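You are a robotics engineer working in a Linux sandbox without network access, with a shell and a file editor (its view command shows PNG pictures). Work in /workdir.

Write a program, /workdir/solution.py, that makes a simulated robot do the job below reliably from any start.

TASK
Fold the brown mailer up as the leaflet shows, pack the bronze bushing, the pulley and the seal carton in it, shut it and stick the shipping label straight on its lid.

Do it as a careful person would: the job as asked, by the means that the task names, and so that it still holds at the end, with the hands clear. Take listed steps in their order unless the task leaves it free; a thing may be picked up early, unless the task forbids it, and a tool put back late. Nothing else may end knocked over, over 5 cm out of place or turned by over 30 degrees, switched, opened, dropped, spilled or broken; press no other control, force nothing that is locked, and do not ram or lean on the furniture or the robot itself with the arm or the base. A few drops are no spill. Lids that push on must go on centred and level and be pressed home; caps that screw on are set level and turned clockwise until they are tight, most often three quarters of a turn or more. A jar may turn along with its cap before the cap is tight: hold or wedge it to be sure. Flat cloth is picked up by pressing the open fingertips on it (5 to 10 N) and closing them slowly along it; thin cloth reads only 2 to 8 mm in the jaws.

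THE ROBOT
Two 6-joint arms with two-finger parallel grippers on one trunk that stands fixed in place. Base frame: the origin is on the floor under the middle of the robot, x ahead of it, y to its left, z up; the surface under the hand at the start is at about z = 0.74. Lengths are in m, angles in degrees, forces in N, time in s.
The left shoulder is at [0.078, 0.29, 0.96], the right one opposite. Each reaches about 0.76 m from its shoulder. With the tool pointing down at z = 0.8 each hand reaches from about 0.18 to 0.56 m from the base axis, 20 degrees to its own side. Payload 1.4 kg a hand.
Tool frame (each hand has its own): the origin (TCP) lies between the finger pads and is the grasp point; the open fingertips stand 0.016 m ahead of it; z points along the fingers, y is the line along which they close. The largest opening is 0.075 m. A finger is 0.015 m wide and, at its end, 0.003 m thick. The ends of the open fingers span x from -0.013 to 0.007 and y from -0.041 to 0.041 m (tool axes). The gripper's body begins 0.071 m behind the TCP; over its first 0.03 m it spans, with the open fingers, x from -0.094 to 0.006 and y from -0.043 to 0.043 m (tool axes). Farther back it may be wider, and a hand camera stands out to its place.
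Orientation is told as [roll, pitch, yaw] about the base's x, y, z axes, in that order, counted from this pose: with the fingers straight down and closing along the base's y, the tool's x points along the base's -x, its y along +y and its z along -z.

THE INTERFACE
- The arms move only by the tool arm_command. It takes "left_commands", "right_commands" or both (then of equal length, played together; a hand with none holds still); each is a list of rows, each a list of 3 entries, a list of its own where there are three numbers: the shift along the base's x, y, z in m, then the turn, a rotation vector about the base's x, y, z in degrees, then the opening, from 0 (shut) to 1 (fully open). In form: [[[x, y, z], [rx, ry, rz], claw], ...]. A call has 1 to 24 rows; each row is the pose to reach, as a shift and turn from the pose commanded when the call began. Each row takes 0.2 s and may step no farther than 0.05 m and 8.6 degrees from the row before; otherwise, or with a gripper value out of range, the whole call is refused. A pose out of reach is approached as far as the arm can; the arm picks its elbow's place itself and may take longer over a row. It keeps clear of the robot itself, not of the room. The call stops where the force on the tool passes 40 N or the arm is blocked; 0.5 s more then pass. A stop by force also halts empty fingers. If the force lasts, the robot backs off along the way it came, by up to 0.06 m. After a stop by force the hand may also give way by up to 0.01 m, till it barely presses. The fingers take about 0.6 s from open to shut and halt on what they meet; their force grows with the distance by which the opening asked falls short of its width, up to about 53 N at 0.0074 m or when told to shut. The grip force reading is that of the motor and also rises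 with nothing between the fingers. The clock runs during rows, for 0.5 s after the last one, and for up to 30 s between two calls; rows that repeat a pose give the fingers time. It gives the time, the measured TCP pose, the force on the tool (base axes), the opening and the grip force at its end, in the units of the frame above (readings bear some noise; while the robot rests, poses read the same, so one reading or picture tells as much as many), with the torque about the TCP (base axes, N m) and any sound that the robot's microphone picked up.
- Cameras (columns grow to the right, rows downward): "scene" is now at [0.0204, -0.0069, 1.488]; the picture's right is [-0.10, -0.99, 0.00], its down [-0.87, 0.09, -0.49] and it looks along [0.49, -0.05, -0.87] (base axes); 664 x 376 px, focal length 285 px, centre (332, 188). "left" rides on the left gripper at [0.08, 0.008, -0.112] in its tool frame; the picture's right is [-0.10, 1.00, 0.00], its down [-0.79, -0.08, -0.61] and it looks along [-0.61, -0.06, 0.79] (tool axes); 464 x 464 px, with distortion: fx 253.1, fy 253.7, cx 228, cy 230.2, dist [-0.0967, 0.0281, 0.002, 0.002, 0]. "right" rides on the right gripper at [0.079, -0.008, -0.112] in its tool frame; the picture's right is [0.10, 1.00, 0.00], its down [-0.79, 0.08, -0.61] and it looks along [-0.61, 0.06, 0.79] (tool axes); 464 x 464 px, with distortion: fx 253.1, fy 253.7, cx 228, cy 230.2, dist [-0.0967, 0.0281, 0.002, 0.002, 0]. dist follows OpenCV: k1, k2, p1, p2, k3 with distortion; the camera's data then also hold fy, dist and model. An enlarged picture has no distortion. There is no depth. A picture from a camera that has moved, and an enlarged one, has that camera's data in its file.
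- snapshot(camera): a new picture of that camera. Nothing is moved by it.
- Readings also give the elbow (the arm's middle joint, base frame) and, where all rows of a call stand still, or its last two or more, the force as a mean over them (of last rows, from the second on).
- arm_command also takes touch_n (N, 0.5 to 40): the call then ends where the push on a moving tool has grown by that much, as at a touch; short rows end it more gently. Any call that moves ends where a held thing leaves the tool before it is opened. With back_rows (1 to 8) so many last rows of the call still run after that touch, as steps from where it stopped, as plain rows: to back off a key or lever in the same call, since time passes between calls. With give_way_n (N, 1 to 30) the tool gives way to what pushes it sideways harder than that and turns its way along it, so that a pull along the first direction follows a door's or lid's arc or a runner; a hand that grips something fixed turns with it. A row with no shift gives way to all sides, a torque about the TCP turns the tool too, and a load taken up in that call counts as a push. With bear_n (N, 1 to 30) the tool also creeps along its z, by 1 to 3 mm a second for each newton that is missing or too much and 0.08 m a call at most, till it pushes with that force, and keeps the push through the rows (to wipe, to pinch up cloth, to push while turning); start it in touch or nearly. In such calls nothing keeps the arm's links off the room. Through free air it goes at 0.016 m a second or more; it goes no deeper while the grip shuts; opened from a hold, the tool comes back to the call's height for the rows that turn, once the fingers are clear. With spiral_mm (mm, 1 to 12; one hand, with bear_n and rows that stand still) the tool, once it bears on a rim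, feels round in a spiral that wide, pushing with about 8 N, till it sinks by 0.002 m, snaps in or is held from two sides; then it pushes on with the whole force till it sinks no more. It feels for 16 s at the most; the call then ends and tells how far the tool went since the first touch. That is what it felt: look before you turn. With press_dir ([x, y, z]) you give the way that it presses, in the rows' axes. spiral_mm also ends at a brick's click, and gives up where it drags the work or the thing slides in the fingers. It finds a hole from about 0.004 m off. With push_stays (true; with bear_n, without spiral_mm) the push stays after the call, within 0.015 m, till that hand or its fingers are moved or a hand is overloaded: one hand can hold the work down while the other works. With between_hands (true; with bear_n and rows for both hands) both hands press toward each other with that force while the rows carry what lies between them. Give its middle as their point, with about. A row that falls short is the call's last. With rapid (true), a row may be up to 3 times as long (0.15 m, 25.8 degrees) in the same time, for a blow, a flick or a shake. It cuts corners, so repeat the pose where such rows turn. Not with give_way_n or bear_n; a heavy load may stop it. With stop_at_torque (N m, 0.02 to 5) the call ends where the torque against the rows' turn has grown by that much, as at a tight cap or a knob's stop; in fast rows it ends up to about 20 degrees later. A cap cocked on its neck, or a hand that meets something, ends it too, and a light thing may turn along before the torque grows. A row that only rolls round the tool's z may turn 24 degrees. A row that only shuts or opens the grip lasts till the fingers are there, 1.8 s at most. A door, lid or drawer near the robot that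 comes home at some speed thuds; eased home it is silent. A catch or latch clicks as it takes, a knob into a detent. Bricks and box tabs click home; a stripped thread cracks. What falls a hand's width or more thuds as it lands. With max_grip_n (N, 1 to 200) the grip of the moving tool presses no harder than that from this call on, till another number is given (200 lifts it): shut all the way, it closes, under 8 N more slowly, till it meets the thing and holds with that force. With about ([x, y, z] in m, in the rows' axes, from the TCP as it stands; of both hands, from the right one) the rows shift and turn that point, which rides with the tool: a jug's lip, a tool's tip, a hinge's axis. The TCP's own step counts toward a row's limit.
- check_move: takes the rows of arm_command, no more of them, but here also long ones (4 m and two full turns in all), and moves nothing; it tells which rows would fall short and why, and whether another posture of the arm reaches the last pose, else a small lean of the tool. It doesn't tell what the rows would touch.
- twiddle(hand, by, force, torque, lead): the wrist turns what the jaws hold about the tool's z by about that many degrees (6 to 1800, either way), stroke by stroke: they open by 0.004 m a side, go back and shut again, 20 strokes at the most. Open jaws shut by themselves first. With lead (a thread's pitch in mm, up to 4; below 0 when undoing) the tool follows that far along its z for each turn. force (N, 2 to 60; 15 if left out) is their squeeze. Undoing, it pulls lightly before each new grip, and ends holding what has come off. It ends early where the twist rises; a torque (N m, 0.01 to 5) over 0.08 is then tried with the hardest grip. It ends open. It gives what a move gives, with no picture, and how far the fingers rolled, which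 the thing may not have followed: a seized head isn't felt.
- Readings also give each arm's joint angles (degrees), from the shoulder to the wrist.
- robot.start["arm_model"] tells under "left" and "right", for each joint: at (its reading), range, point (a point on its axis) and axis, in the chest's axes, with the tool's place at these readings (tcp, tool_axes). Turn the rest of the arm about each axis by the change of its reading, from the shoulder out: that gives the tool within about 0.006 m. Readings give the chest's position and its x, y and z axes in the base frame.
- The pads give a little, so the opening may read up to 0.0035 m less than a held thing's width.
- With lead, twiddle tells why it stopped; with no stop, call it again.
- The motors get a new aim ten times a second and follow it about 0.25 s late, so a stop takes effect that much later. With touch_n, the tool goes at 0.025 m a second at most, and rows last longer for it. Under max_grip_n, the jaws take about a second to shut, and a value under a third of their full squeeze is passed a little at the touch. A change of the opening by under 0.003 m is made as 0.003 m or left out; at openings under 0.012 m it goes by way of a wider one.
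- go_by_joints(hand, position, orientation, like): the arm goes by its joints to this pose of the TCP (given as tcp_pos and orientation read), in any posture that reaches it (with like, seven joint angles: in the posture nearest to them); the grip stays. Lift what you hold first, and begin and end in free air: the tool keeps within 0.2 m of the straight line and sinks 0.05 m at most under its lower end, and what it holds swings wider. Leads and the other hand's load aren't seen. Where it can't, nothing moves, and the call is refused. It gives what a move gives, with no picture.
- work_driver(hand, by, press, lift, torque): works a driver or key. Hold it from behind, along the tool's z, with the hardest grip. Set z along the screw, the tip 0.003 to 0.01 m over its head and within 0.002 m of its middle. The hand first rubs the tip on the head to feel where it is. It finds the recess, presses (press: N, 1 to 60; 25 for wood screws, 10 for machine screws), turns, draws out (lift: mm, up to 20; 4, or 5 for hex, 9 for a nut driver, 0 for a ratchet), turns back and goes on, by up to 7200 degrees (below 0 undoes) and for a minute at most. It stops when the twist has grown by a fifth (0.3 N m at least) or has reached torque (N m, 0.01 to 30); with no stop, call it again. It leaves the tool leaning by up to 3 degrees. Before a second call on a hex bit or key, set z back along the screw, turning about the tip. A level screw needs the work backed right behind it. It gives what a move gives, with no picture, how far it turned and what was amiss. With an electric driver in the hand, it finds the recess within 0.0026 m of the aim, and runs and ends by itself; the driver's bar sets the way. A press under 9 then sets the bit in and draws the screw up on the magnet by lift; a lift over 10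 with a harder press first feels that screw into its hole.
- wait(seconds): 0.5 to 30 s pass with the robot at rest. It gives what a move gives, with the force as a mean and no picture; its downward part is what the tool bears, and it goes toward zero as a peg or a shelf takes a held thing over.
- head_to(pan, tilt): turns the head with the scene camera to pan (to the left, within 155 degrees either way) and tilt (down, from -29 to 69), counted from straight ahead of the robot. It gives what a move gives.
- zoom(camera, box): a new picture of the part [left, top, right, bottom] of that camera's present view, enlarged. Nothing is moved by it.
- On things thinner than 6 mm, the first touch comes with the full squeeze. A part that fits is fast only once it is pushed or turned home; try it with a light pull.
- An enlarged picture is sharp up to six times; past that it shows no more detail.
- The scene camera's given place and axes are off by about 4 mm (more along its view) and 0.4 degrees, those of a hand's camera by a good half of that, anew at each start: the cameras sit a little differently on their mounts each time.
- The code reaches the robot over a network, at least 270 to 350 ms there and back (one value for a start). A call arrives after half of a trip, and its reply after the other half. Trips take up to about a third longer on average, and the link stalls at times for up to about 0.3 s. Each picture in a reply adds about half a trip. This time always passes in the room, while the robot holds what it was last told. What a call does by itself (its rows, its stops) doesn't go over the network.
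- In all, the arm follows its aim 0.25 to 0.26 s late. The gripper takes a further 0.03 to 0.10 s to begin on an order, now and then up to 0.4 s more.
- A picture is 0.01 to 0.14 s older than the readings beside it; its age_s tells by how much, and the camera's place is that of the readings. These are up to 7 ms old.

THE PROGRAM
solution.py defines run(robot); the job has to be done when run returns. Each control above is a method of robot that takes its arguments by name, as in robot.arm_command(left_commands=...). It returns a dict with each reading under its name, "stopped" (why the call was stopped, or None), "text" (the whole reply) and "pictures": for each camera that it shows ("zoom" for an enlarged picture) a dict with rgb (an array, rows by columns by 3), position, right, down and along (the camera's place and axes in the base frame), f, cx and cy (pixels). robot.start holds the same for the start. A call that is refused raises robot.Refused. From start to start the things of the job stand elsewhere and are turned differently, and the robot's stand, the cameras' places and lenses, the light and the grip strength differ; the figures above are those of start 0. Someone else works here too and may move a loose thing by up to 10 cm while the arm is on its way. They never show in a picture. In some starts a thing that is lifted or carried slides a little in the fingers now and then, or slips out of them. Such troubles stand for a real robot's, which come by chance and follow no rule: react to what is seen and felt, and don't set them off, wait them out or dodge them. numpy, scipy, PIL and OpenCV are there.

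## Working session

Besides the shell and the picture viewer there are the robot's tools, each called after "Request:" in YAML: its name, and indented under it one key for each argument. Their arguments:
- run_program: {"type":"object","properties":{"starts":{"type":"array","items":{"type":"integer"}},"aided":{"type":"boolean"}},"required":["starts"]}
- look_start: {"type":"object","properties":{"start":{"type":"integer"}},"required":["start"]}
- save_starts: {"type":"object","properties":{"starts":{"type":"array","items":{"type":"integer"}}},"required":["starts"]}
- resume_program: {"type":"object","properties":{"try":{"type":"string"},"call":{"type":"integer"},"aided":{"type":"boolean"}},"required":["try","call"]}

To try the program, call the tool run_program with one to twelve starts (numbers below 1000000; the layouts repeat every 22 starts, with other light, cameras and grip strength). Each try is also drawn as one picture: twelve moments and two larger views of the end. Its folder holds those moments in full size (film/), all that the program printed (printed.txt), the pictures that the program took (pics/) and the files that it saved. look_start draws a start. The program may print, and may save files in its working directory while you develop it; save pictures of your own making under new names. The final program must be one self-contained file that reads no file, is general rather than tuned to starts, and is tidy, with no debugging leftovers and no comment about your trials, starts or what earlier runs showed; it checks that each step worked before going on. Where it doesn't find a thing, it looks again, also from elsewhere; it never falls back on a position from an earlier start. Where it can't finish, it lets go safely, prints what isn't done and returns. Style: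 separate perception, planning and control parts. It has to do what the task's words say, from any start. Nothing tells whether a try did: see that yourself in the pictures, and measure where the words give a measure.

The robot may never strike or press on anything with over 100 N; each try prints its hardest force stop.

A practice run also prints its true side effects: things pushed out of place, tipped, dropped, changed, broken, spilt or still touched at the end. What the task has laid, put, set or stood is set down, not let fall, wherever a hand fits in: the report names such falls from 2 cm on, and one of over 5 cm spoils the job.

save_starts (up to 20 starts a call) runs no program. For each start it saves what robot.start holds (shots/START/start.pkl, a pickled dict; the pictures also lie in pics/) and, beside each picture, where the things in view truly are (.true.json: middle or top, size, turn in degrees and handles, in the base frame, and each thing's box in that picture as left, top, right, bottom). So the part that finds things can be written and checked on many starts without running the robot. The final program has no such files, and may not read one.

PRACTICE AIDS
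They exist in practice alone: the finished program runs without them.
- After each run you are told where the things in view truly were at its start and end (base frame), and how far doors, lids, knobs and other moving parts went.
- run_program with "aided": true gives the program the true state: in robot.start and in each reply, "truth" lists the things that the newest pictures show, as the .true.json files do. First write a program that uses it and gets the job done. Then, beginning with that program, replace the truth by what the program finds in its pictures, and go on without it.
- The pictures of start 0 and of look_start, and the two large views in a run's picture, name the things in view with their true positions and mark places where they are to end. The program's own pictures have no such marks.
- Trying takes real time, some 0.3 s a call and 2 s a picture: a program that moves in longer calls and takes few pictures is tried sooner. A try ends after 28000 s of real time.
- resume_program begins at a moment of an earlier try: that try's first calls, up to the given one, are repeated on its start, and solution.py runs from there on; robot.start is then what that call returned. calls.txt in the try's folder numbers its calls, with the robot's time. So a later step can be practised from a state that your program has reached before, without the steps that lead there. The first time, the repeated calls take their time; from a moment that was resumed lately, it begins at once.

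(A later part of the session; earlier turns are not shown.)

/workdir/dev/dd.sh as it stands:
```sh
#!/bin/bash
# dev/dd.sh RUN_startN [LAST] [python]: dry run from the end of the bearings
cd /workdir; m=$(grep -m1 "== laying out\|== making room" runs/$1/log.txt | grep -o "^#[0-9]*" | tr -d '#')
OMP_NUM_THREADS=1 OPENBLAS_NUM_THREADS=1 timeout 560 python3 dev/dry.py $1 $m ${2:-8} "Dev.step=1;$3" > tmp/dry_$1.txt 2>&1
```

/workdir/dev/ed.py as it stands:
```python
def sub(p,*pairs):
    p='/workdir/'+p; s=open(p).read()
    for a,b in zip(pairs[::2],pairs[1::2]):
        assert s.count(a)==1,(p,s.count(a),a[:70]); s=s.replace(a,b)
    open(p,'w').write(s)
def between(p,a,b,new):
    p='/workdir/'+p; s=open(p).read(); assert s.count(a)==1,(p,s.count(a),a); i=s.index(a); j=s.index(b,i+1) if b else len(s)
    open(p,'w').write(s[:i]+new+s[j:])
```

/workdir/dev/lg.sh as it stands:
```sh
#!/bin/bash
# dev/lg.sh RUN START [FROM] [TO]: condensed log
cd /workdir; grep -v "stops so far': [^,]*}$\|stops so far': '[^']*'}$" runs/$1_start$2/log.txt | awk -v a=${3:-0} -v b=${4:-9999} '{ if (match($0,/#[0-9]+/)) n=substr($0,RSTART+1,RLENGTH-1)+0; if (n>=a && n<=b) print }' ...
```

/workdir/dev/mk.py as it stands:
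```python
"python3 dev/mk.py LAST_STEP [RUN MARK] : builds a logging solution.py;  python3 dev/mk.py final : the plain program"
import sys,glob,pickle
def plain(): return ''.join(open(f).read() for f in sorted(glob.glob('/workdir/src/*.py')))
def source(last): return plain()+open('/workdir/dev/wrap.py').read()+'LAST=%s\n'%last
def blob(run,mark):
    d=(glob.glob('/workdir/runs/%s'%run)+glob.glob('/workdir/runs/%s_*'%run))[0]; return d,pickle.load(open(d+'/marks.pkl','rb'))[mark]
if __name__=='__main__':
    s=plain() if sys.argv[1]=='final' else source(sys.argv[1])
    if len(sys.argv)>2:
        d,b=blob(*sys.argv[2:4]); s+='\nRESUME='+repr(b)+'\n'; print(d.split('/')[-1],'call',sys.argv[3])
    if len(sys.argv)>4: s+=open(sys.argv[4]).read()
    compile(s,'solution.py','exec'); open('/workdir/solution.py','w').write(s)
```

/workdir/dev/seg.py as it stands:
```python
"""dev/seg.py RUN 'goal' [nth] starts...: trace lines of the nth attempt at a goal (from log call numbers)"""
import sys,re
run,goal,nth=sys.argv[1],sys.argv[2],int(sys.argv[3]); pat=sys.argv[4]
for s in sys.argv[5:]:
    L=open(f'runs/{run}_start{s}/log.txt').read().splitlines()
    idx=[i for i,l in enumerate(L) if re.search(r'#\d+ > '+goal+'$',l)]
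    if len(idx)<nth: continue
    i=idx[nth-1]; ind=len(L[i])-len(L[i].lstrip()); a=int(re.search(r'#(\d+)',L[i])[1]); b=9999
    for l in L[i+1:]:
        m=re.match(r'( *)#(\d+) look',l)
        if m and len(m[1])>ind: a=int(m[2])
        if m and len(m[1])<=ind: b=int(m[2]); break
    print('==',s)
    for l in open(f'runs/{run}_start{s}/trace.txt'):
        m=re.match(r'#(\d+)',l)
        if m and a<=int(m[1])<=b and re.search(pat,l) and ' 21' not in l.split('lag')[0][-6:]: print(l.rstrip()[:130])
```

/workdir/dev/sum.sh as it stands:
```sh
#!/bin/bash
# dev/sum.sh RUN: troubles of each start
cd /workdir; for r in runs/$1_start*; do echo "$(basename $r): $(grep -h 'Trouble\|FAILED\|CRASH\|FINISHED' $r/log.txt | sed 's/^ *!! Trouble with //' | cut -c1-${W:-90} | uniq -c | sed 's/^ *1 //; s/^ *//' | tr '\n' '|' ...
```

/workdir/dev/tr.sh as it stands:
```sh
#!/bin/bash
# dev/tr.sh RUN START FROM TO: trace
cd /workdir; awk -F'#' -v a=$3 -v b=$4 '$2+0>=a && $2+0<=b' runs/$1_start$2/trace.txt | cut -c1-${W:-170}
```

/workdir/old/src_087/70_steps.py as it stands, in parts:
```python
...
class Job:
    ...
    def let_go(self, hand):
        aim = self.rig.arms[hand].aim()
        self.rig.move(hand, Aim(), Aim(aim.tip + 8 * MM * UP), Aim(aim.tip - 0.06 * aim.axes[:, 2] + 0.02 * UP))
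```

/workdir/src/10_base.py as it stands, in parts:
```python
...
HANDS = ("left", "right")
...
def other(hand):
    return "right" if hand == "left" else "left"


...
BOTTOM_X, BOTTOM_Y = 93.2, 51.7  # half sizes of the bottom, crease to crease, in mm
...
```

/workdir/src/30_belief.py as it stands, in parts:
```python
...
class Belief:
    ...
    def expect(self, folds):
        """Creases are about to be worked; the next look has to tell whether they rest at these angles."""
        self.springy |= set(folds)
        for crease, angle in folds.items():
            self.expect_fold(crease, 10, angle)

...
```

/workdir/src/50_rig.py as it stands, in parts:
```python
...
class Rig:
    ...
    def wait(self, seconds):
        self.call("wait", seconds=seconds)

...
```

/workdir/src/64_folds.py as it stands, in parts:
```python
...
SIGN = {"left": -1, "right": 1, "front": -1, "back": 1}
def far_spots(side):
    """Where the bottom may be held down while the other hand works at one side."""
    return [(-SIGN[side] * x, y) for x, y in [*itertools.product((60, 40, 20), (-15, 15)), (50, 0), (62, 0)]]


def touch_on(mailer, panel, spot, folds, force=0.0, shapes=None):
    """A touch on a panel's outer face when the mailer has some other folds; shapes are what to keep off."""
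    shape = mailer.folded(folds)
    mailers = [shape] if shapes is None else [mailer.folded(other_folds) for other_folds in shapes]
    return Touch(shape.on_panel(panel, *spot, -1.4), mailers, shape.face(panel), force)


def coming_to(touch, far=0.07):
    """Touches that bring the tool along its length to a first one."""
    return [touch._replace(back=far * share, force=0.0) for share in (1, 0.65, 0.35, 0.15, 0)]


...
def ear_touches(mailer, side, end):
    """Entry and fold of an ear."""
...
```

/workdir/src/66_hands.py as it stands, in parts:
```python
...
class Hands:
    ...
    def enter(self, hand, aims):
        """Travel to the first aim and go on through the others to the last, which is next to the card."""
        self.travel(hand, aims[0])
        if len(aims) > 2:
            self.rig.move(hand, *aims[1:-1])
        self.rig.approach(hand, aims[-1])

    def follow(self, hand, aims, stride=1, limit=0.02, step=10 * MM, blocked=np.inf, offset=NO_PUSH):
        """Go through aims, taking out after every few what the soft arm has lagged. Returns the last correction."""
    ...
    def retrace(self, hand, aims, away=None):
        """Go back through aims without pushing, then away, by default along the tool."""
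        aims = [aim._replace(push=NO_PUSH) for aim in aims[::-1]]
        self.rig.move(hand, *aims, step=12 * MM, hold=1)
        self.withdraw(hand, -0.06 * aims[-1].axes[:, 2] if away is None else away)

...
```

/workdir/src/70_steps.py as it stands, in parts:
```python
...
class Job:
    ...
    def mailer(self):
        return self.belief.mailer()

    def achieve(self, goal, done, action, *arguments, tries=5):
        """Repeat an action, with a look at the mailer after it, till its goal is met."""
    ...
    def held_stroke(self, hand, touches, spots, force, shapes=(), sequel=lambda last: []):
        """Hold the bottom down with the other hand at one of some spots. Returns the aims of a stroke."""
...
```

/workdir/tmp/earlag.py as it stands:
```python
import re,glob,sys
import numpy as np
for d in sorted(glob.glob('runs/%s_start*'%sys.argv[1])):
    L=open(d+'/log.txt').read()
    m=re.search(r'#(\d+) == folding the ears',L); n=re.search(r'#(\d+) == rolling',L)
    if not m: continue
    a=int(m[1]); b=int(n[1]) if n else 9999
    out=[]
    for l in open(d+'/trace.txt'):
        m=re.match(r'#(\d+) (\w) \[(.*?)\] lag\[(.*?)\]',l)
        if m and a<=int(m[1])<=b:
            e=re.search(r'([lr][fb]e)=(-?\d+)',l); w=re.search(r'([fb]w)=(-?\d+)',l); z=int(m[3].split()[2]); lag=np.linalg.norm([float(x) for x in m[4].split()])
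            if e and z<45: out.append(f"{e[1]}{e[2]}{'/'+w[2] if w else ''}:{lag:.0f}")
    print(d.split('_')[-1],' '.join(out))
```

```bash
cd /workdir; W=70 bash dev/sum.sh 116 | cut -c1-330; W=160 bash dev/lg.sh 116 203 250 420 | head -30
```

```text
116_start113: setting the pulley aside: stopped in row 6 (left hand): the held thing|5 the left front ear: easing the front wall did not come right|FAILED the left front ear did not come right|
116_start132: 5 the left front ear: easing the front wall did not come right|FAILED the left front ear did not come right|
116_start203: the back wall: stopped in row 4 (right hand): the force on the tool pa|dragging the blank: stopped in row 5 (left hand): the force on the too|5 the left front ear: easing the front wall did not come right|FAILED the left front ear did not come right|
116_start204: setting the seal carton aside: the seal carton is not square in the gr|5 the left front ear: easing the front wall did not come right|FAILED the left front ear did not come right|
116_start205: 5 the left front ear: easing the front wall did not come right|FAILED the left front ear did not come right|
116_start206: 5 the left front ear: easing the front wall did not come right|FAILED the left front ear did not come right|
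116_start209: the front wall: stopped in row 3 (left hand): the force on the tool pa|5 the left front ear: easing the front wall did not come right|FAILED the left front ear did not come right|
116_start21: 5 the left front ear: easing the front wall did not come right|FAILED the left front ear did not come right|
116_start210: dragging the blank: the left hand cannot reach [0.5 0.1 0.7]|dragging the blank: right hand out of reach, approached as far as the |the left back ear: the left hand is held up|5 the left front ear: easing the front wall did not come right|FAILED the left front ear did not come right|
116_start213: 5 the left front ear: easing the front wall did not come right|FAILED the left front ear did not come right|
116_start214: dragging the blank: stopped in row 10 (left hand): the force on the to|5 the left front ear: easing the front wall did not come right|FAILED the left front ear did not come right|
116_start217: dragging the blank: stopped in row 4 (left hand): the force on the too|5 the left front ear: easing the front wall did not come right|FAILED the left front ear did not come right|
  #259 look p54 4s (400,137,-90) d(0,-0,-0) bw=79 
#285 look p57 4s (400,137,-90) d(1,-0,-0) lbe=97 
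#285 > the left front ear
  #285 > easing the front wall
  #304 look p60 4s (400,137,-90) d(0,-0,0) fw=81 
  #304 > easing the front wall
  #325 look p63 4s (398,138,-89) d(1,-1,-0)  
  #325 > easing the front wall
  #344 look p66 4s (396,138,-88) d(1,0,-0)  
  #344 > easing the front wall
  #362 look p69 6s (395,139,-87) d(1,-1,-0)  
  #362 > easing the front wall
  #381 look p72 13s (394,140,-86) d(0,-1,-0)  
!! Trouble with the left front ear: easing the front wall did not come right
#388 look p73 4s (394,140,-86) d(0,-1,-0)  
#388 > the left front ear
  #388 > easing the front wall
  #408 look p76 14s (392,140,-85) d(-0,0,-0)  
  #408 > easing the front wall
```

```bash
cd /workdir && python3 dev/seg.py 116 'easing the front wall' 1 'fw=' 21 203 205 213; python3 tmp/earlag.py 116 | cut -c1-200
```

```text
== 21
#334 l [-51 -52 42] lag[-4 -31 -6] F[-1 4 2] w0  fw=81
== 203
#295 l [-57 -52 45] lag[0 -11 -0] F[-1 4 -2] w0  fw=81
== 205
#316 l [-50 -63 38] lag[-5 -23 -3] F[-0 5 1] w0 (391,133,-86) bw=82 fw=79 lfe=-36 rfe=-36
== 213
#288 l [-57 -53 45] lag[-0 -10 -0] F[-1 5 -0] w0  fw=80
start113 lbe-24:4 lbe-1:3 lbe24:5 lbe50:6 lbe78:4 lbe125:2 lbe172/80:6 lbe97:4 rbe-38:1 lfe-37/80:20 rbe-36:33 lfe-33:23
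start132 lbe-37/84:2 lbe-14:4 lbe10:3 lbe40:6 lbe74:2 lbe126:3 lbe172/80:3 lbe97:2 lfe-42:34 rfe-46:23 rfe-46:25
start203 lbe-28/82:5 lbe-9:4 lbe18:5 lbe46/85:6 lbe77:2 lbe124/81:3 lbe172/79:4 lbe97:3 lfe-42:35 rfe-46:28
start204 lbe-28:4 lbe-11/84:6 lbe18:7 lbe46:3 lbe82:4 lbe126/81:3 lbe172:4 lbe97:2 rfe-47:24
start205 lbe-22:3 lbe1:3 lbe22/81:2 lbe52/83:3 lbe74:3 lbe129/80:5 lbe172:4 lbe97:2 lfe-36/82:24 rfe-39:27 rfe-41:27 rfe-43:25 rfe-46:25
start206 lbe-27:3 lbe-11/83:4 lbe16:6 lbe44:5 lbe78:2 lbe118/82:4 lbe171/80:5 lbe96:1 rfe-48:30
start209 lbe-17:5 lbe-2/82:6 lbe21:8 lbe47/78:9 lbe75:5 lbe122:1 lbe172:5 lbe96:2 rfe-47:29 rfe-48:28
start21 lbe-32/84:2 lbe-5/86:4 lbe21:5 lbe50/88:4 lbe77:3 lbe128/82:3 lbe172:4 lbe97:1 lfe-42:32
start210 lbe-31:4 lbe-14/90:4 lbe4/95:5 lbe32:4 lbe34:17 lbe17:1 lbe36/84:4 lbe56:4 lbe70:4 lbe126/82:2 lbe172/80:5 lbe97:2 rfe-46:26 rfe-45:34
start213 lbe-33/82:1 lbe-10:4 lbe17/84:4 lbe43:4 lbe76:4 lbe123/81:2 lbe172:4 lbe97:1
start214 lbe-38/83:6 lbe-16:7 lbe16:9 lbe52:4 lbe78:3 lbe128:3 lbe172/80:4 lbe97:2 rfe-46:29
start217 lbe-31:2 lbe-8/83:3 lbe19:3 lbe46/85:3 lbe76:2 lbe128/81:5 lbe172:5 lbe97:1 rfe-47:28 rfe-47:20
```

```bash
cd /workdir && python3 - <<'E'
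import sys; sys.path.insert(0,'dev')
from ed import *
between('src/64_folds.py','def ear_touches(','ROLL_Y = -22','''def ear_touches(mailer, side, end):
    """Entry, swing and over-bending of an ear.

    The push on an ear tips its wall inward till the ear scrapes on the bottom. So it is given low down, and while neither
    ear props the light front wall, one that is bent outward is only straightened.
    """
    ear, wall = f"{side} {end} ear", end + " wall"
    start, upright, low = mailer.angles[ear], mailer.angles[wall], 12 if end == "front" else 17

    def spot(out, up):
        return SIGN[side] * (90 + out), SIGN[end] * (BOTTOM_Y + up)

    def touch(angle):
        ahead = {ear: angle + np.interp(angle, [0, 70], [25, 0])}
        swayed = {**ahead, wall: np.interp(angle, [0, 50, 110, 150], [upright, 93, 93, 78])}
        force = (0.45 * max(angle, 0) + 6) / 36 * (angle > start)
        place = spot(36, np.interp(angle, [5, 55, 90, 150], [low, 24, 30, 20]))
        return touch_on(mailer, ear, place, {ear: angle}, force, [ahead, swayed] if angle > 0 else [ahead])

    first, second = (
        touch_on(mailer, ear, spot(out, max(low, 14)), {ear: start - behind}, 0.0, [{}, {ear: start - give, wall: upright - 4}])
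        for behind, out, give in ((38, 50, 10), (22, 42, 0))
    )
    top = 24 if end == "front" and all(mailer.angles[each + " front ear"] < -15 for each in HANDS) else 168
    angles = np.linspace(start - 4, top, int((top - start) / 15) + 2)
    return [coming_to(first), [second, *map(touch, angles[angles < 90])], [*map(touch, angles[angles >= 90])]]


''')
between('src/70_steps.py','        most, goal = (80, 66)','        self.hands.let_go(other(side))\n\n    def nudge','''        self.achieve(f"easing the {wall}", lambda: self.mailer.angles[wall] < 85, self.nudge, side, end, 55, 48, 77)
        entry, swing, crease = self.held_stroke(side, lambda mailer: ear_touches(mailer, side, end), far_spots(side), 15)
        self.hands.enter(side, entry)
        self.belief.expect({ear: 5, wall: None})
        self.hands.follow(side, swing, stride=2, limit=0.0, blocked=0.018)
        if crease:
            self.belief.expect({ear: 95, wall: 76})
            self.hands.follow(side, crease, stride=3, limit=0.0, blocked=0.024)
        self.rig.wait(1)
        self.hands.retrace(side, (swing + crease)[-7:])
''')
E
for s in 203 209 214 217 210; do echo "== $s"; grep -n "force on the\|cannot reach\|out of reach" runs/116_start$s/log.txt | cut -c1-190; done
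```

```text
== 203
33:  #134 EXTRA {'stopped': 'stopped in row 4 (right hand): the force on the tool passed its limit at 40 N (the readings are from after the stop); the commanded pose is now the measured one'
34:!! Trouble with the back wall: stopped in row 4 (right hand): the force on the tool passed its limit at 40 N (the readings are from after the stop); the commanded pose is now the measured
39:    #155 EXTRA {'stopped': 'stopped in row 5 (left hand): the force on the tool passed its limit at 40 N (the readings are from after the stop); the commanded pose is now the measured one
40:  !! Trouble with dragging the blank: stopped in row 5 (left hand): the force on the tool passed its limit at 40 N (the readings are from after the stop); the commanded pose is now the me
== 209
53:  #204 EXTRA {'stopped': 'stopped in row 3 (left hand): the force on the tool passed its limit at 40 N (the readings are from after the stop); the commanded pose is now the measured one'}
54:!! Trouble with the front wall: stopped in row 3 (left hand): the force on the tool passed its limit at 40 N (the readings are from after the stop); the commanded pose is now the measured
== 214
39:    #149 EXTRA {'stopped': 'stopped in row 10 (left hand): the force on the tool passed its limit at 40 N (the readings are from after the stop); the commanded pose is now the measured on
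40:  !! Trouble with dragging the blank: stopped in row 10 (left hand): the force on the tool passed its limit at 40 N (the readings are from after the stop); the commanded pose is now the m
== 217
33:    #127 EXTRA {'stopped': 'stopped in row 4 (left hand): the force on the tool passed its limit at 40 N (the readings are from after the stop); the commanded pose is now the measured one
34:  !! Trouble with dragging the blank: stopped in row 4 (left hand): the force on the tool passed its limit at 40 N (the readings are from after the stop); the commanded pose is now the me
== 210
38:  !! Trouble with dragging the blank: the left hand cannot reach [0.5 0.1 0.7]
48:    #187 EXTRA {'right hand out of reach, approached as far as the arm can': 'row 5 (row 5: the arm would meet the other arm; short by 0.024 m and 2.0 degrees)'}
49:  !! Trouble with dragging the blank: right hand out of reach, approached as far as the arm can: row 5 (row 5: the arm would meet the other arm; short by 0.024 m and 2.0 degrees)
50:  #189 EXTRA {'right hand out of reach, approached as far as the arm can': 'row 4 (row 4: the arm would meet the other arm; short by 0.006 m and 0.0 degrees)'}
51:  #190 EXTRA {'right hand out of reach, approached as far as the arm can': 'row 7 (row 7: the arm would meet the other arm; short by 0.008 m and 1.0 degrees)'}
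```

```bash
cd /workdir && bash dev/tr.sh 116 203 124 136 | cut -c1-150; echo; bash dev/tr.sh 116 203 150 157| cut -c1-150; echo; bash dev/tr.sh 116 209 198 205| cut -c1-150; echo; bash dev/tr.sh 116 214 143 150| cut -c1-150; echo;  bash dev/tr.sh 116 217 122 128| cut -c1-150; W=150 bash dev/lg.sh 116 210 130 215
```

```text
#124 r [16 -24 3] lag[2 2 2] F[1 -2 23] w0  
#126 l [-129 265 27] lag[1 7 10] F[-0 -7 -0] w0  
#127 l [-101 261 13] lag[0 4 3] F[1 -0 1] w0  
#128 l [-92 263 8] lag[3 0 -1] F[-2 -4 3] w0  
#129 l [-91 263 8] lag[2 -1 -1] F[-1 -1 2] w0  
#130 l [-65 261 9] lag[1 -0 -2] F[-4 -6 3] w0  
#132 l [-68 137 78] lag[1 -1 3] F[1 1 2] w0  bw=41 lW=4 l=9
#133 l [-72 107 54] lag[3 -17 -12] F[-2 9 1] w0  bw=47 lW=8 l=6
#134 l [-75 92 46] lag[0 0 0] F[-0 0 0] w0 (399,56,-56 tilt 5) bw=48 lW=3 l=4
#135 l [-112 123 93] lag[-2 1 1] F[-1 -3 -0] w0 (399,57,-55 tilt 7) bw=40
#136 r [30 -72 52] lag[-6 10 13] F[0 1 -2] w0 (384,39,-50 tilt 8) bw=31 l=2

#151 r [105 162 52] lag[4 1 1] F[-2 -8 0] w0  
#153 l [-194 -1 11] lag[-0 3 0] F[-1 0 2] w0 | r [106 162 9] lag[4 1 2] F[-0 -4 2] w0 (382,39,-50 tilt 6) bw=10
#154 l [-194 -2 5] lag[0 3 -2] F[-1 -1 15] w0 | r [106 162 4] lag[4 1 -1] F[-0 -4 11] w0 (383,39,-49) bw=0
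#155 l [-186 -14 5] lag[0 0 0] F[-1 -0 1] w0 | r [100 164 2] lag[0 0 0] F[0 2 1] w0 (390,43,-57) 
#156 l [-188 -20 80] lag[1 4 1] F[1 0 -2] w0 (390,44,-57 tilt 7) bw=8
#157 r [100 134 64] lag[0 3 7] F[0 6 -1] w0 (390,44,-57 tilt 8) 

#198 l [-42 -82 6] lag[2 -1 1] F[-0 2 4] w74  
#199 l [-41 -82 6] lag[1 -1 1] F[-1 2 5] w74  
#200 l [-41 -82 6] lag[1 -1 1] F[-1 2 5] w74  
#201 l [-44 -83 3] lag[4 0 -3] F[-1 3 29] w74  
#202 l [-43 -87 3] lag[3 4 -2] F[-2 -1 29] w64 (393,45,-58) 
#203 l [-43 -72 30] lag[3 1 -2] F[-2 -3 26] w59  fw=53
#204 l [-43 -71 32] lag[0 0 0] F[0 0 2] w61 (395,46,-58) fw=23
#205 l [-42 -73 37] lag[-2 2 -5] F[-1 -2 3] w75 (397,45,-58) 

#143 r [300 -215 210] lag[1 1 -0] F[1 2 2] w0  
#144 l [-110 159 50] lag[0 4 3] F[-3 -4 0] w0  
#145 r [125 -4 48] lag[1 4 5] F[1 -3 0] w0  
#147 l [-109 160 8] lag[0 3 3] F[0 -0 2] w0 | r [124 -4 8] lag[1 4 3] F[-0 0 0] w0  
#148 l [-110 158 2] lag[1 5 1] F[1 2 11] w0 | r [123 -4 2] lag[3 3 1] F[-0 -2 11] w0  
#149 l [-87 165 3] lag[0 0 0] F[-3 -1 1] w0 | r [128 -11 4] lag[0 0 0] F[1 7 2] w0 (414,54,-49) 
#150 l [-90 167 74] lag[3 -1 4] F[0 -0 -2] w0  

#123 l [111 167 10] lag[-2 -4 1] F[-0 0 2] w0 | r [-122 4 8] lag[-3 -4 3] F[1 -0 2] w0  
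#124 l [110 164 4] lag[-1 -1 -1] F[2 1 12] w0 | r [-122 3 4] lag[-3 -3 -1] F[2 -1 12] w0  
#125 l [109 160 3] lag[-0 3 -0] F[-5 4 10] w0 | r [-125 2 5] lag[-1 -2 -2] F[4 -4 8] w0 (465,78,55) 
#127 l [126 145 0] lag[0 0 0] F[1 -2 1] w0 | r [-127 17 4] lag[0 0 0] F[-0 1 1] w0 (459,81,51) 
#128 l [124 147 75] lag[0 -0 0] F[1 -2 -2] w0  
  !! Trouble with dragging the blank: the left hand cannot reach [0.5 0.1 0.7]
  #153 look p41 2s (407,-17,63) d(1,0,0)  
  #153 > dragging the blank
    #187 EXTRA {'right hand out of reach, approached as far as the arm can': 'row 5 (row 5: the arm would meet the other arm; short by 0.024 m and 2.0
  !! Trouble with dragging the blank: right hand out of reach, approached as far as the arm can: row 5 (row 5: the arm would meet the other arm; short
  #189 EXTRA {'right hand out of reach, approached as far as the arm can': 'row 4 (row 4: the arm would meet the other arm; short by 0.006 m and 0.0 d
  #190 EXTRA {'right hand out of reach, approached as far as the arm can': 'row 7 (row 7: the arm would meet the other arm; short by 0.008 m and 1.0 d
  #198 look p49 1s (399,53,-34) d(1,-1,0)  
  pinch left [-30. 214.] z [0.0, 0.0, -1.0] tilt 52 cost 2.0
#211 look p51 1s (399,54,-34) d(1,-1,0) tf=24 
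#211 > the front wall
  #211 > dragging the blank
```

```bash
cd /workdir && sed -n '/^class Stand/,$p' src/60_plans.py
```

```text
class Stand(NamedTuple):
    """Where the mailer stands: the middle of its bottom, and its yaw."""
    x: float
    y: float
    yaw: float

    def at(self, points):
        """The places of points given in the mailer's frame."""
        return np.array(points) @ turn(UP, self.yaw).T + [self.x, self.y, TABLE_Z]

    def holds(self, mailer, shift, degrees):
        return np.hypot(*(mailer.origin[:2] - self[:2])) < shift and abs(wrap(mailer.yaw - self.yaw)) < degrees

    @staticmethod
    def of(mailer):
        return Stand(*mailer.origin[:2], mailer.yaw)


def room_for_blank(stand, belief):
    """How far the flat blank would keep from the label feeder and from what stands at the back."""
    rim, label = stand.at(RIM_POINT[::3]), belief.things[LABEL]
    beside = np.abs((rim - label.at(FEEDER_MIDDLE)) @ turn(UP, label.yaw))[:, :2] - 0.06
    return min(np.where(beside.max(1) > 0, np.linalg.norm(np.maximum(beside, 0), axis=1), beside.max(1)).min(),
               belief.table.back - rim[:, 0].max() + 0.01)


def clear_of_feeder(belief, x, yaw):
    return max([Stand(x, y, yaw) for y in np.arange(0.05, 0.2, 0.01)], key=lambda stand: min(room_for_blank(stand, belief), 0.03))


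def stand_for_tuck(belief):
    """With the tuck flap within easy reach of the left hand."""
    return clear_of_feeder(belief, max(0.40, belief.table.front + 0.065), -35)


def stand_for_walls(belief):
    """Turned so that one hand gets under the lid from the side while the other holds the bottom."""
    return clear_of_feeder(belief, min(max(0.39, belief.table.front + 0.075), belief.table.back - 0.285), -60)


def stand_for_sides(belief):
    """Square to the robot, with room for the right hand between the mailer and the feeder."""
    return Stand(max(0.40, belief.table.front + 0.045), 0.135, -90)


def stand_for_lid(belief):
    """Within the reach of both hands from above."""
    return Stand(max(0.395, belief.table.front + 0.055), 0.03, -90)


TURNING_POINT = np.array([0.0, 0.035, 0.0])  # the middle of the flat blank's outline


def stands_along(corners, step=15.0):
    """Stands on the way through corners (x, y of the turning point, yaw), at most a step of yaw or 2 mm a degree apart."""
    poses = [corners[0]]
    for a, b in zip(corners, corners[1:]):
        count = int(np.ceil(max(abs(b[2] - a[2]), np.hypot(*(b - a)[:2]) / (2 * MM)) / step - 1e-6))
        poses += list(np.linspace(a, b, count + 1)[1:])
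    return [Stand(*(pose[:2] - turn(UP, pose[2])[:2] @ TURNING_POINT), pose[2]) for pose in poses]


def drag_route(belief, goal):
    """The corners of a way along which the flat blank can be dragged and turned to a stand."""
    mailer = belief.mailer()
    start, end = Stand.of(mailer).at(TURNING_POINT)[:2], goal.at(TURNING_POINT)[:2]
    need = min(room_for_blank(Stand.of(mailer), belief), room_for_blank(goal, belief), 0.025) - 0.003
    swing, routes = wrap(goal.yaw - mailer.yaw), []
    for yaw in (mailer.yaw + swing, mailer.yaw + swing - 360 * np.sign(swing)):
        first, last = np.r_[start, mailer.yaw], np.r_[end, yaw]
        routes.append([first, last])
        for pivot in [(end[0] + x, y) for x in (-0.04, -0.02, 0.0, 0.04) for y in np.arange(0.0, 0.24, 0.03)]:
            before, after = np.r_[pivot, mailer.yaw], np.r_[pivot, yaw]
            routes += [[first, before, last], [first, after, last], [first, before, after, last]]

    def cost(route):
        stands = stands_along(route)
        room = min(room_for_blank(stand, belief) for stand in stands)
        return len(stands) + 2 * len(route) + 2000 * max(need - room, 0)

    return min(routes, key=cost)


def work_zone(belief, route):
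    """Places on the table that the mailer or the fingers will pass over."""
    blank = np.vstack([RIM_POINT[::3], 0.6 * RIM_POINT[::6]])
    walls, sides = stand_for_walls(belief), stand_for_sides(belief)
    return np.vstack([stand.at(blank) for stand in stands_along(route) + [walls]] + [
        sides.at(blank[blank[:, 1] < 0.12]),
        walls.at([(-0.13, y, 0) for y in (0.1, 0.16, 0.22, 0.27)]),
        sides.at([(-0.27, y, 0) for y in (-0.04, 0.0, 0.04)]),
    ])


def room_from(zone, place):
    return np.linalg.norm((zone - place)[:, :2], axis=1).min()


def parking_places(belief, zone, name):
    """Bare places outside the work zone where a part can wait, the best first."""
    others = np.array([sighting.place for key, sighting in belief.things.items() if key != name])

    def cost(place):
        reach = np.hypot(*(place - CHAINS["left"].base)[:2])
        return (max(0.065 - room_from(zone, place), 0) * 30 + max(0.08 - room_from(others, place), 0) * 40
                + max(abs(reach - 0.41) - 0.07, 0) * 6 - min(room_from(zone, place), 0.12))

    table = belief.table
    places = [np.array([x, y, TABLE_Z]) for x in np.arange(table.front + 0.05, table.back - 0.07, 0.015) for y in np.arange(0.25, 0.6, 0.015)]
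    return sorted(filter(table.is_bare, places), key=cost)


DRAG_FORCE, DRAG_HOVER = 8.0, 0.05
DRAG_PANELS = [name for name in NAMES if name != "bottom" and not name.endswith("top")]


def drag_path(aim, start, end):
    """The aims with which a fingertip, pressed on the card, goes along as the blank moves from one stand to another."""
    swing, first, last = wrap(end.yaw - start.yaw), start.at(TURNING_POINT), end.at(TURNING_POINT)
    shares = np.linspace(0, 1, max(3, int(abs(swing) / 10) + 2))
    tips = np.array([first + share * (last - first) + turn(UP, share * swing) @ (aim.tip - first) for share in shares])
    drags = np.gradient(tips, axis=0)
    drags = 0.55 * drags / np.maximum(np.linalg.norm(drags, axis=1), 2 * MM)[:, None]
    return [Aim(tip, turn(UP, share * swing) @ aim.axes, 0.0, DRAG_FORCE * (drag - UP)) for share, tip, drag in zip(shares, tips, drags)]


def plan_drag(planner, mailer, goal):
    """The cost and the aims of the two fingertips that are set on the flat blank to drag it to a stand.

    They hold little better than the table does, so they go far apart and on small panels, whose corners travel as they do.
    """
    start, options = Stand.of(mailer), {hand: [] for hand in HANDS}
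    swing = wrap(goal.yaw - start.yaw)
    for name, hand in itertools.product(DRAG_PANELS, HANDS):
        outline = np.c_[PANELS[name].outline, np.full(len(PANELS[name].outline), CARD)]
        points = np.vstack([(outline.min(0) + outline.max(0)) / 2, outline])
        before, after = start.at(points), goal.at(points)
        if min(before[0, 0], after[0, 0]) < planner.belief.table.front + 0.015 or mailer.angles[name] > 8:
            continue
        to_base, ways = CHAINS[hand].base - (before[0] + after[0]) / 2, list(itertools.product((0, 12, 27, 42), (0, 90, 180, 270)))
        aims = [Aim(before[0], turn(UP, -swing / 2) @ leaning(to_base, lean, turn(UP, roll) @ to_base), 0.0) for lean, roll in ways]
        paths = [[raised(path[step], 3 * MM) for step in (0, len(path) // 2, -1)] + [raised(path[0], DRAG_HOVER)._replace(push=NO_PUSH)]
                 for path in (drag_path(aim, start, goal) for aim in aims)]
        cost, number = planner.choose(hand, paths, [[mailer]] * 4, planner.idle(other(hand)), np.array([(lean / 30) ** 2 for lean, _ in ways]))
        if cost < 30:
            travel = np.linalg.norm(after - before, axis=1)
            options[hand].append((cost, travel[0], travel[1:].mean(), aims[number], [planner.swept(hand, [aim]) for aim in paths[number]]))
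    best = (np.inf, None)
    for left, right in itertools.product(*options.values()):
        cost = left[0] + right[0] + 60 * (left[2] + right[2]) / (left[1] + right[1]) - 60 + 1 / max(np.linalg.norm(left[3].tip - right[3].tip), MM)
        if cost < best[0] and all(gap_between(padded(a), padded(b)) > 0.01 for a, b in zip(left[4], right[4])):
            best = cost, dict(zip(HANDS, (left[3], right[3])))
    return best


def plan_leg(planner, goal):
    """The next stand on the flat blank's way to a goal, as far on as the arms reach, and the fingertips' aims for the drag."""
    mailer, route = planner.belief.mailer(), drag_route(planner.belief, goal)
    for step in (50, 25, 12):
        stand = next((stand for stand in stands_along(route, step) if not stand.holds(mailer, 0.4 * step * MM, 0.12 * step)), goal)
        cost, aims = plan_drag(planner, mailer, stand)
        if cost < 150:
            return stand, aims
    raise Failure("the hands do not both reach the blank")
```

```bash
cd /workdir && W=170 bash dev/lg.sh 116 203 60 215; cat dev/mont.py | head -20; ls runs/116_start203/pics | sed -n '1,200p' | grep png | tr '\n' ' ' | cut -c1-900
```

```text
  #80 look p29 1s (397,53,-36) d(-1,-1,-1)  
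  pinch left [-30. 214.] z [0.17, -0.0, -0.98] tilt 52 cost 2.0
#93 look p31 1s (382,51,-37) d(-1,-0,-0) tf=24 
#93 > the front wall
  #93 > dragging the blank
  #106 look p34 1s (394,48,-60) d(0,-0,-0)  
  pinch left [ 40. -52.] z [0.34, -0.0, -0.94] tilt 52 cost 2.6
#119 look p36 1s (399,54,-59) d(-0,-0,0) fw=23 
#119 > the back wall
  #134 EXTRA {'stopped': 'stopped in row 4 (right hand): the force on the tool passed its limit at 40 N (the readings are from after the stop); the commanded pose is now 
!! Trouble with the back wall: stopped in row 4 (right hand): the force on the tool passed its limit at 40 N (the readings are from after the stop); the commanded pose is
#147 look p41 13s (387,42,-49 tilt 23) d(-3,-3,-0) bw=22 ERR bw-23 fw+41
#147 > the back wall
  #147 > dragging the blank
    #152 glance p42 1s (387,42,-49 tilt 23) d(-4,-3,-0)  
    #155 EXTRA {'stopped': 'stopped in row 5 (left hand): the force on the tool passed its limit at 40 N (the readings are from after the stop); the commanded pose is now
  !! Trouble with dragging the blank: stopped in row 5 (left hand): the force on the tool passed its limit at 40 N (the readings are from after the stop); the commanded p
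  #166 look p43 3s (390,44,-57 tilt 8) d(-1,-1,0) bw=8 ERR bw-9 fw+10
  cost right 30 hold<held_stroke
  #169 glance p44 1s (390,44,-57 tilt 8) d(-1,-1,0)  
#198 look p46 4s (390,44,-57) d(-0,-1,0) bw=92 lbe=-35 l=-20 rbe=-37 ERR tf-9
#198 > the front wall
import sys,pickle,cv2,numpy as np,glob
def lastrun(): return sorted(glob.glob('/workdir/runs/*'),key=lambda s:int(s.split('/')[-1].split('_')[0]))[-1]
def mont(ims,cols=2,w=664,out='/workdir/tmp/a.png'):
    ims=[cv2.resize(i,(w,int(i.shape[0]*w/i.shape[1])),interpolation=cv2.INTER_AREA) if i.shape[1]>w else i for i in ims]
    rows=[]
    for k in range(0,len(ims),cols):
        r=ims[k:k+cols]; H=max(i.shape[0] for i in r)
        r=np.hstack([np.pad(i,((0,H-i.shape[0]),(0,0),(0,0))) for i in r]); rows.append(r)
    W=max(r.shape[1] for r in rows)
    cv2.imwrite(out,np.vstack([np.pad(r,((0,0),(0,W-r.shape[1]),(0,0))) for r in rows]))
if __name__=='__main__':
    a=sys.argv[1:]; cols=int(a[0]); w=int(a[1]); run=lastrun()
    if len(a)>3: run=(glob.glob('/workdir/runs/%s'%a[3])+glob.glob('/workdir/runs/%s_*'%a[3]))[0]
    fs=sorted(f for f in glob.glob(run+'/pics/*.png') if not f.split('/')[-1].startswith('000'))
    idx=eval('list(np.r_[%s])'%a[2]) if len(a)>2 and a[2]!='all' else range(len(fs))
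    ims=[]
    for i in idx:
        if i>=len(fs): continue
        im=cv2.imread(fs[i]); cv2.putText(im,str(i),(5,30),0,1,(0,255,255),2); ims.append(im)
    print(run,len(fs)); mont(ims,cols,w)
000_left.png 000_right.png 000_scene.png 004_scene.png 005_zoom.png 009_left.png 012_left.png 018_left.png 021_left.png 025_left.png 029_left.png 037_right.png 041_right.png 044_right.png 047_right.png 049_right.png 053_right.png 057_zoom.png 058_zoom.png 059_zoom.png 060_zoom.png 061_zoom.png 062_zoom.png 063_zoom.png 064_zoom.png 065_zoom.png 070_zoom.png 075_zoom.png 077_zoom.png 088_zoom.png 092_zoom.png 095_zoom.png 102_zoom.png 104_zoom.png 117_zoom.png 121_zoom.png 125_zoom.png 132_zoom.png 135_zoom.png 147_zoom.png 151_zoom.png 154_zoom.png 177_zoom.png 178_zoom.png 179_zoom.png 185_zoom.png 200_zoom.png 204_zoom.png 207_zoom.png 235_zoom.png 238_zoom.png 241_zoom.png 267_zoom.png 269_zoom.png 281_zoom.png 283_zoom.png 286_zoom.png 301_zoom.png 305_zoom.png 308_zoom.png 329_zoom.png 331_zoom.png 334_zoom.png 349_zoom.png 351_zoom.png 355_zoom.png 371_zoom.png 374_zoom.png 377_zoo
```

```bash
cd /workdir && python3 dev/mont.py 2 640 '35,37,40,43' 116_start203
```

```text
/workdir/runs/116_start203 144
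```

View /workdir/tmp/a.png

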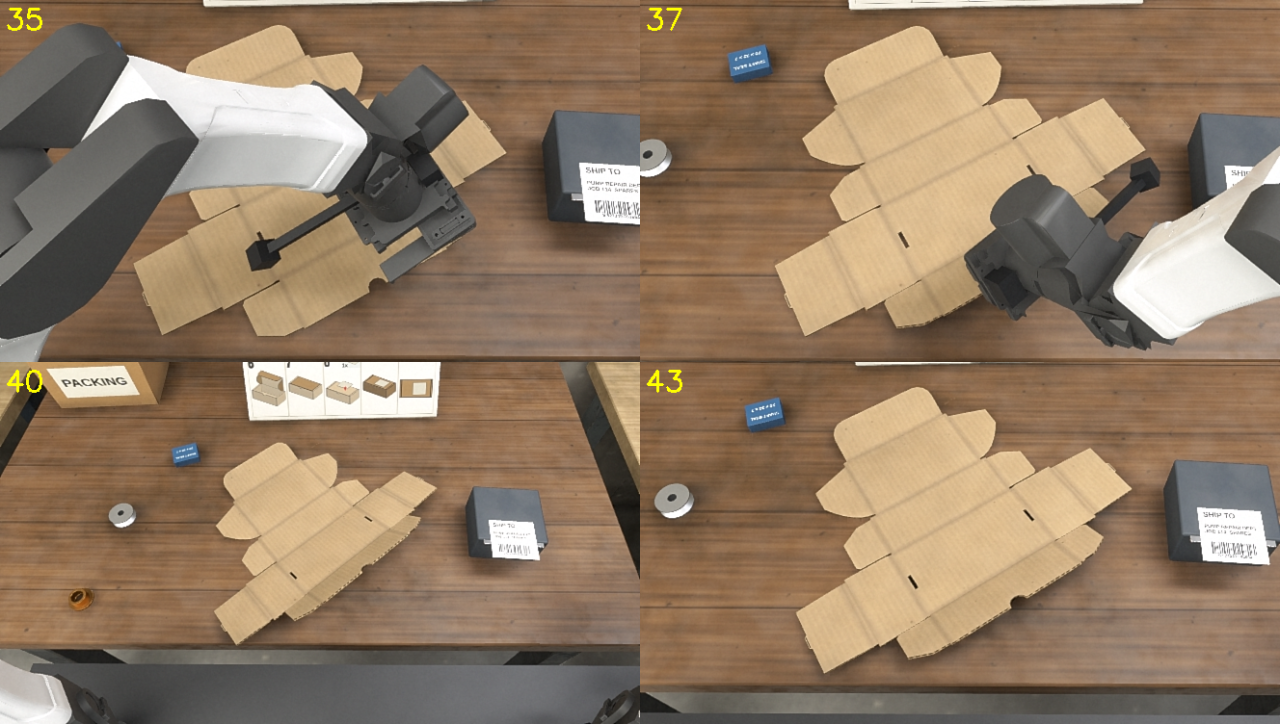

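```bash
cd /workdir && python3 dev/mk.py 8; (bash dev/dd.sh 116_start203 & bash dev/dd.sh 116_start217; wait); for s in 203 217; do echo "== $s"; grep -i -E "trouble|fail|crash|Error|^ok|^ *cost|front ear" tmp/dry_116_start$s.txt | cut -c1-110 | uniq | tail -14; done; python3 dev/mk.py 4
```

```text
== 203
  cost left 8 stroke<held_stroke
#177 > the left front ear
#204 > the left front ear
#239 > the right front ear
    cost right 9 stroke<held_stroke
  cost left 12 hold<held_stroke
  cost right 20 hold<held_stroke
    cost left 10 best_option<best_option
  cost left 17 best_option<best_option
  cost left 8 best_option<best_option
ok 592 68 s
== 217
  cost left 31 best_option<best_option
  cost left 8 stroke<held_stroke
#235 > the left front ear
#262 > the left front ear
#297 > the right front ear
    cost right 9 stroke<held_stroke
  cost left 11 hold<held_stroke
  cost right 21 hold<held_stroke
    cost left 9 best_option<best_option
  cost left 8 best_option<best_option
ok 650 75 s
```

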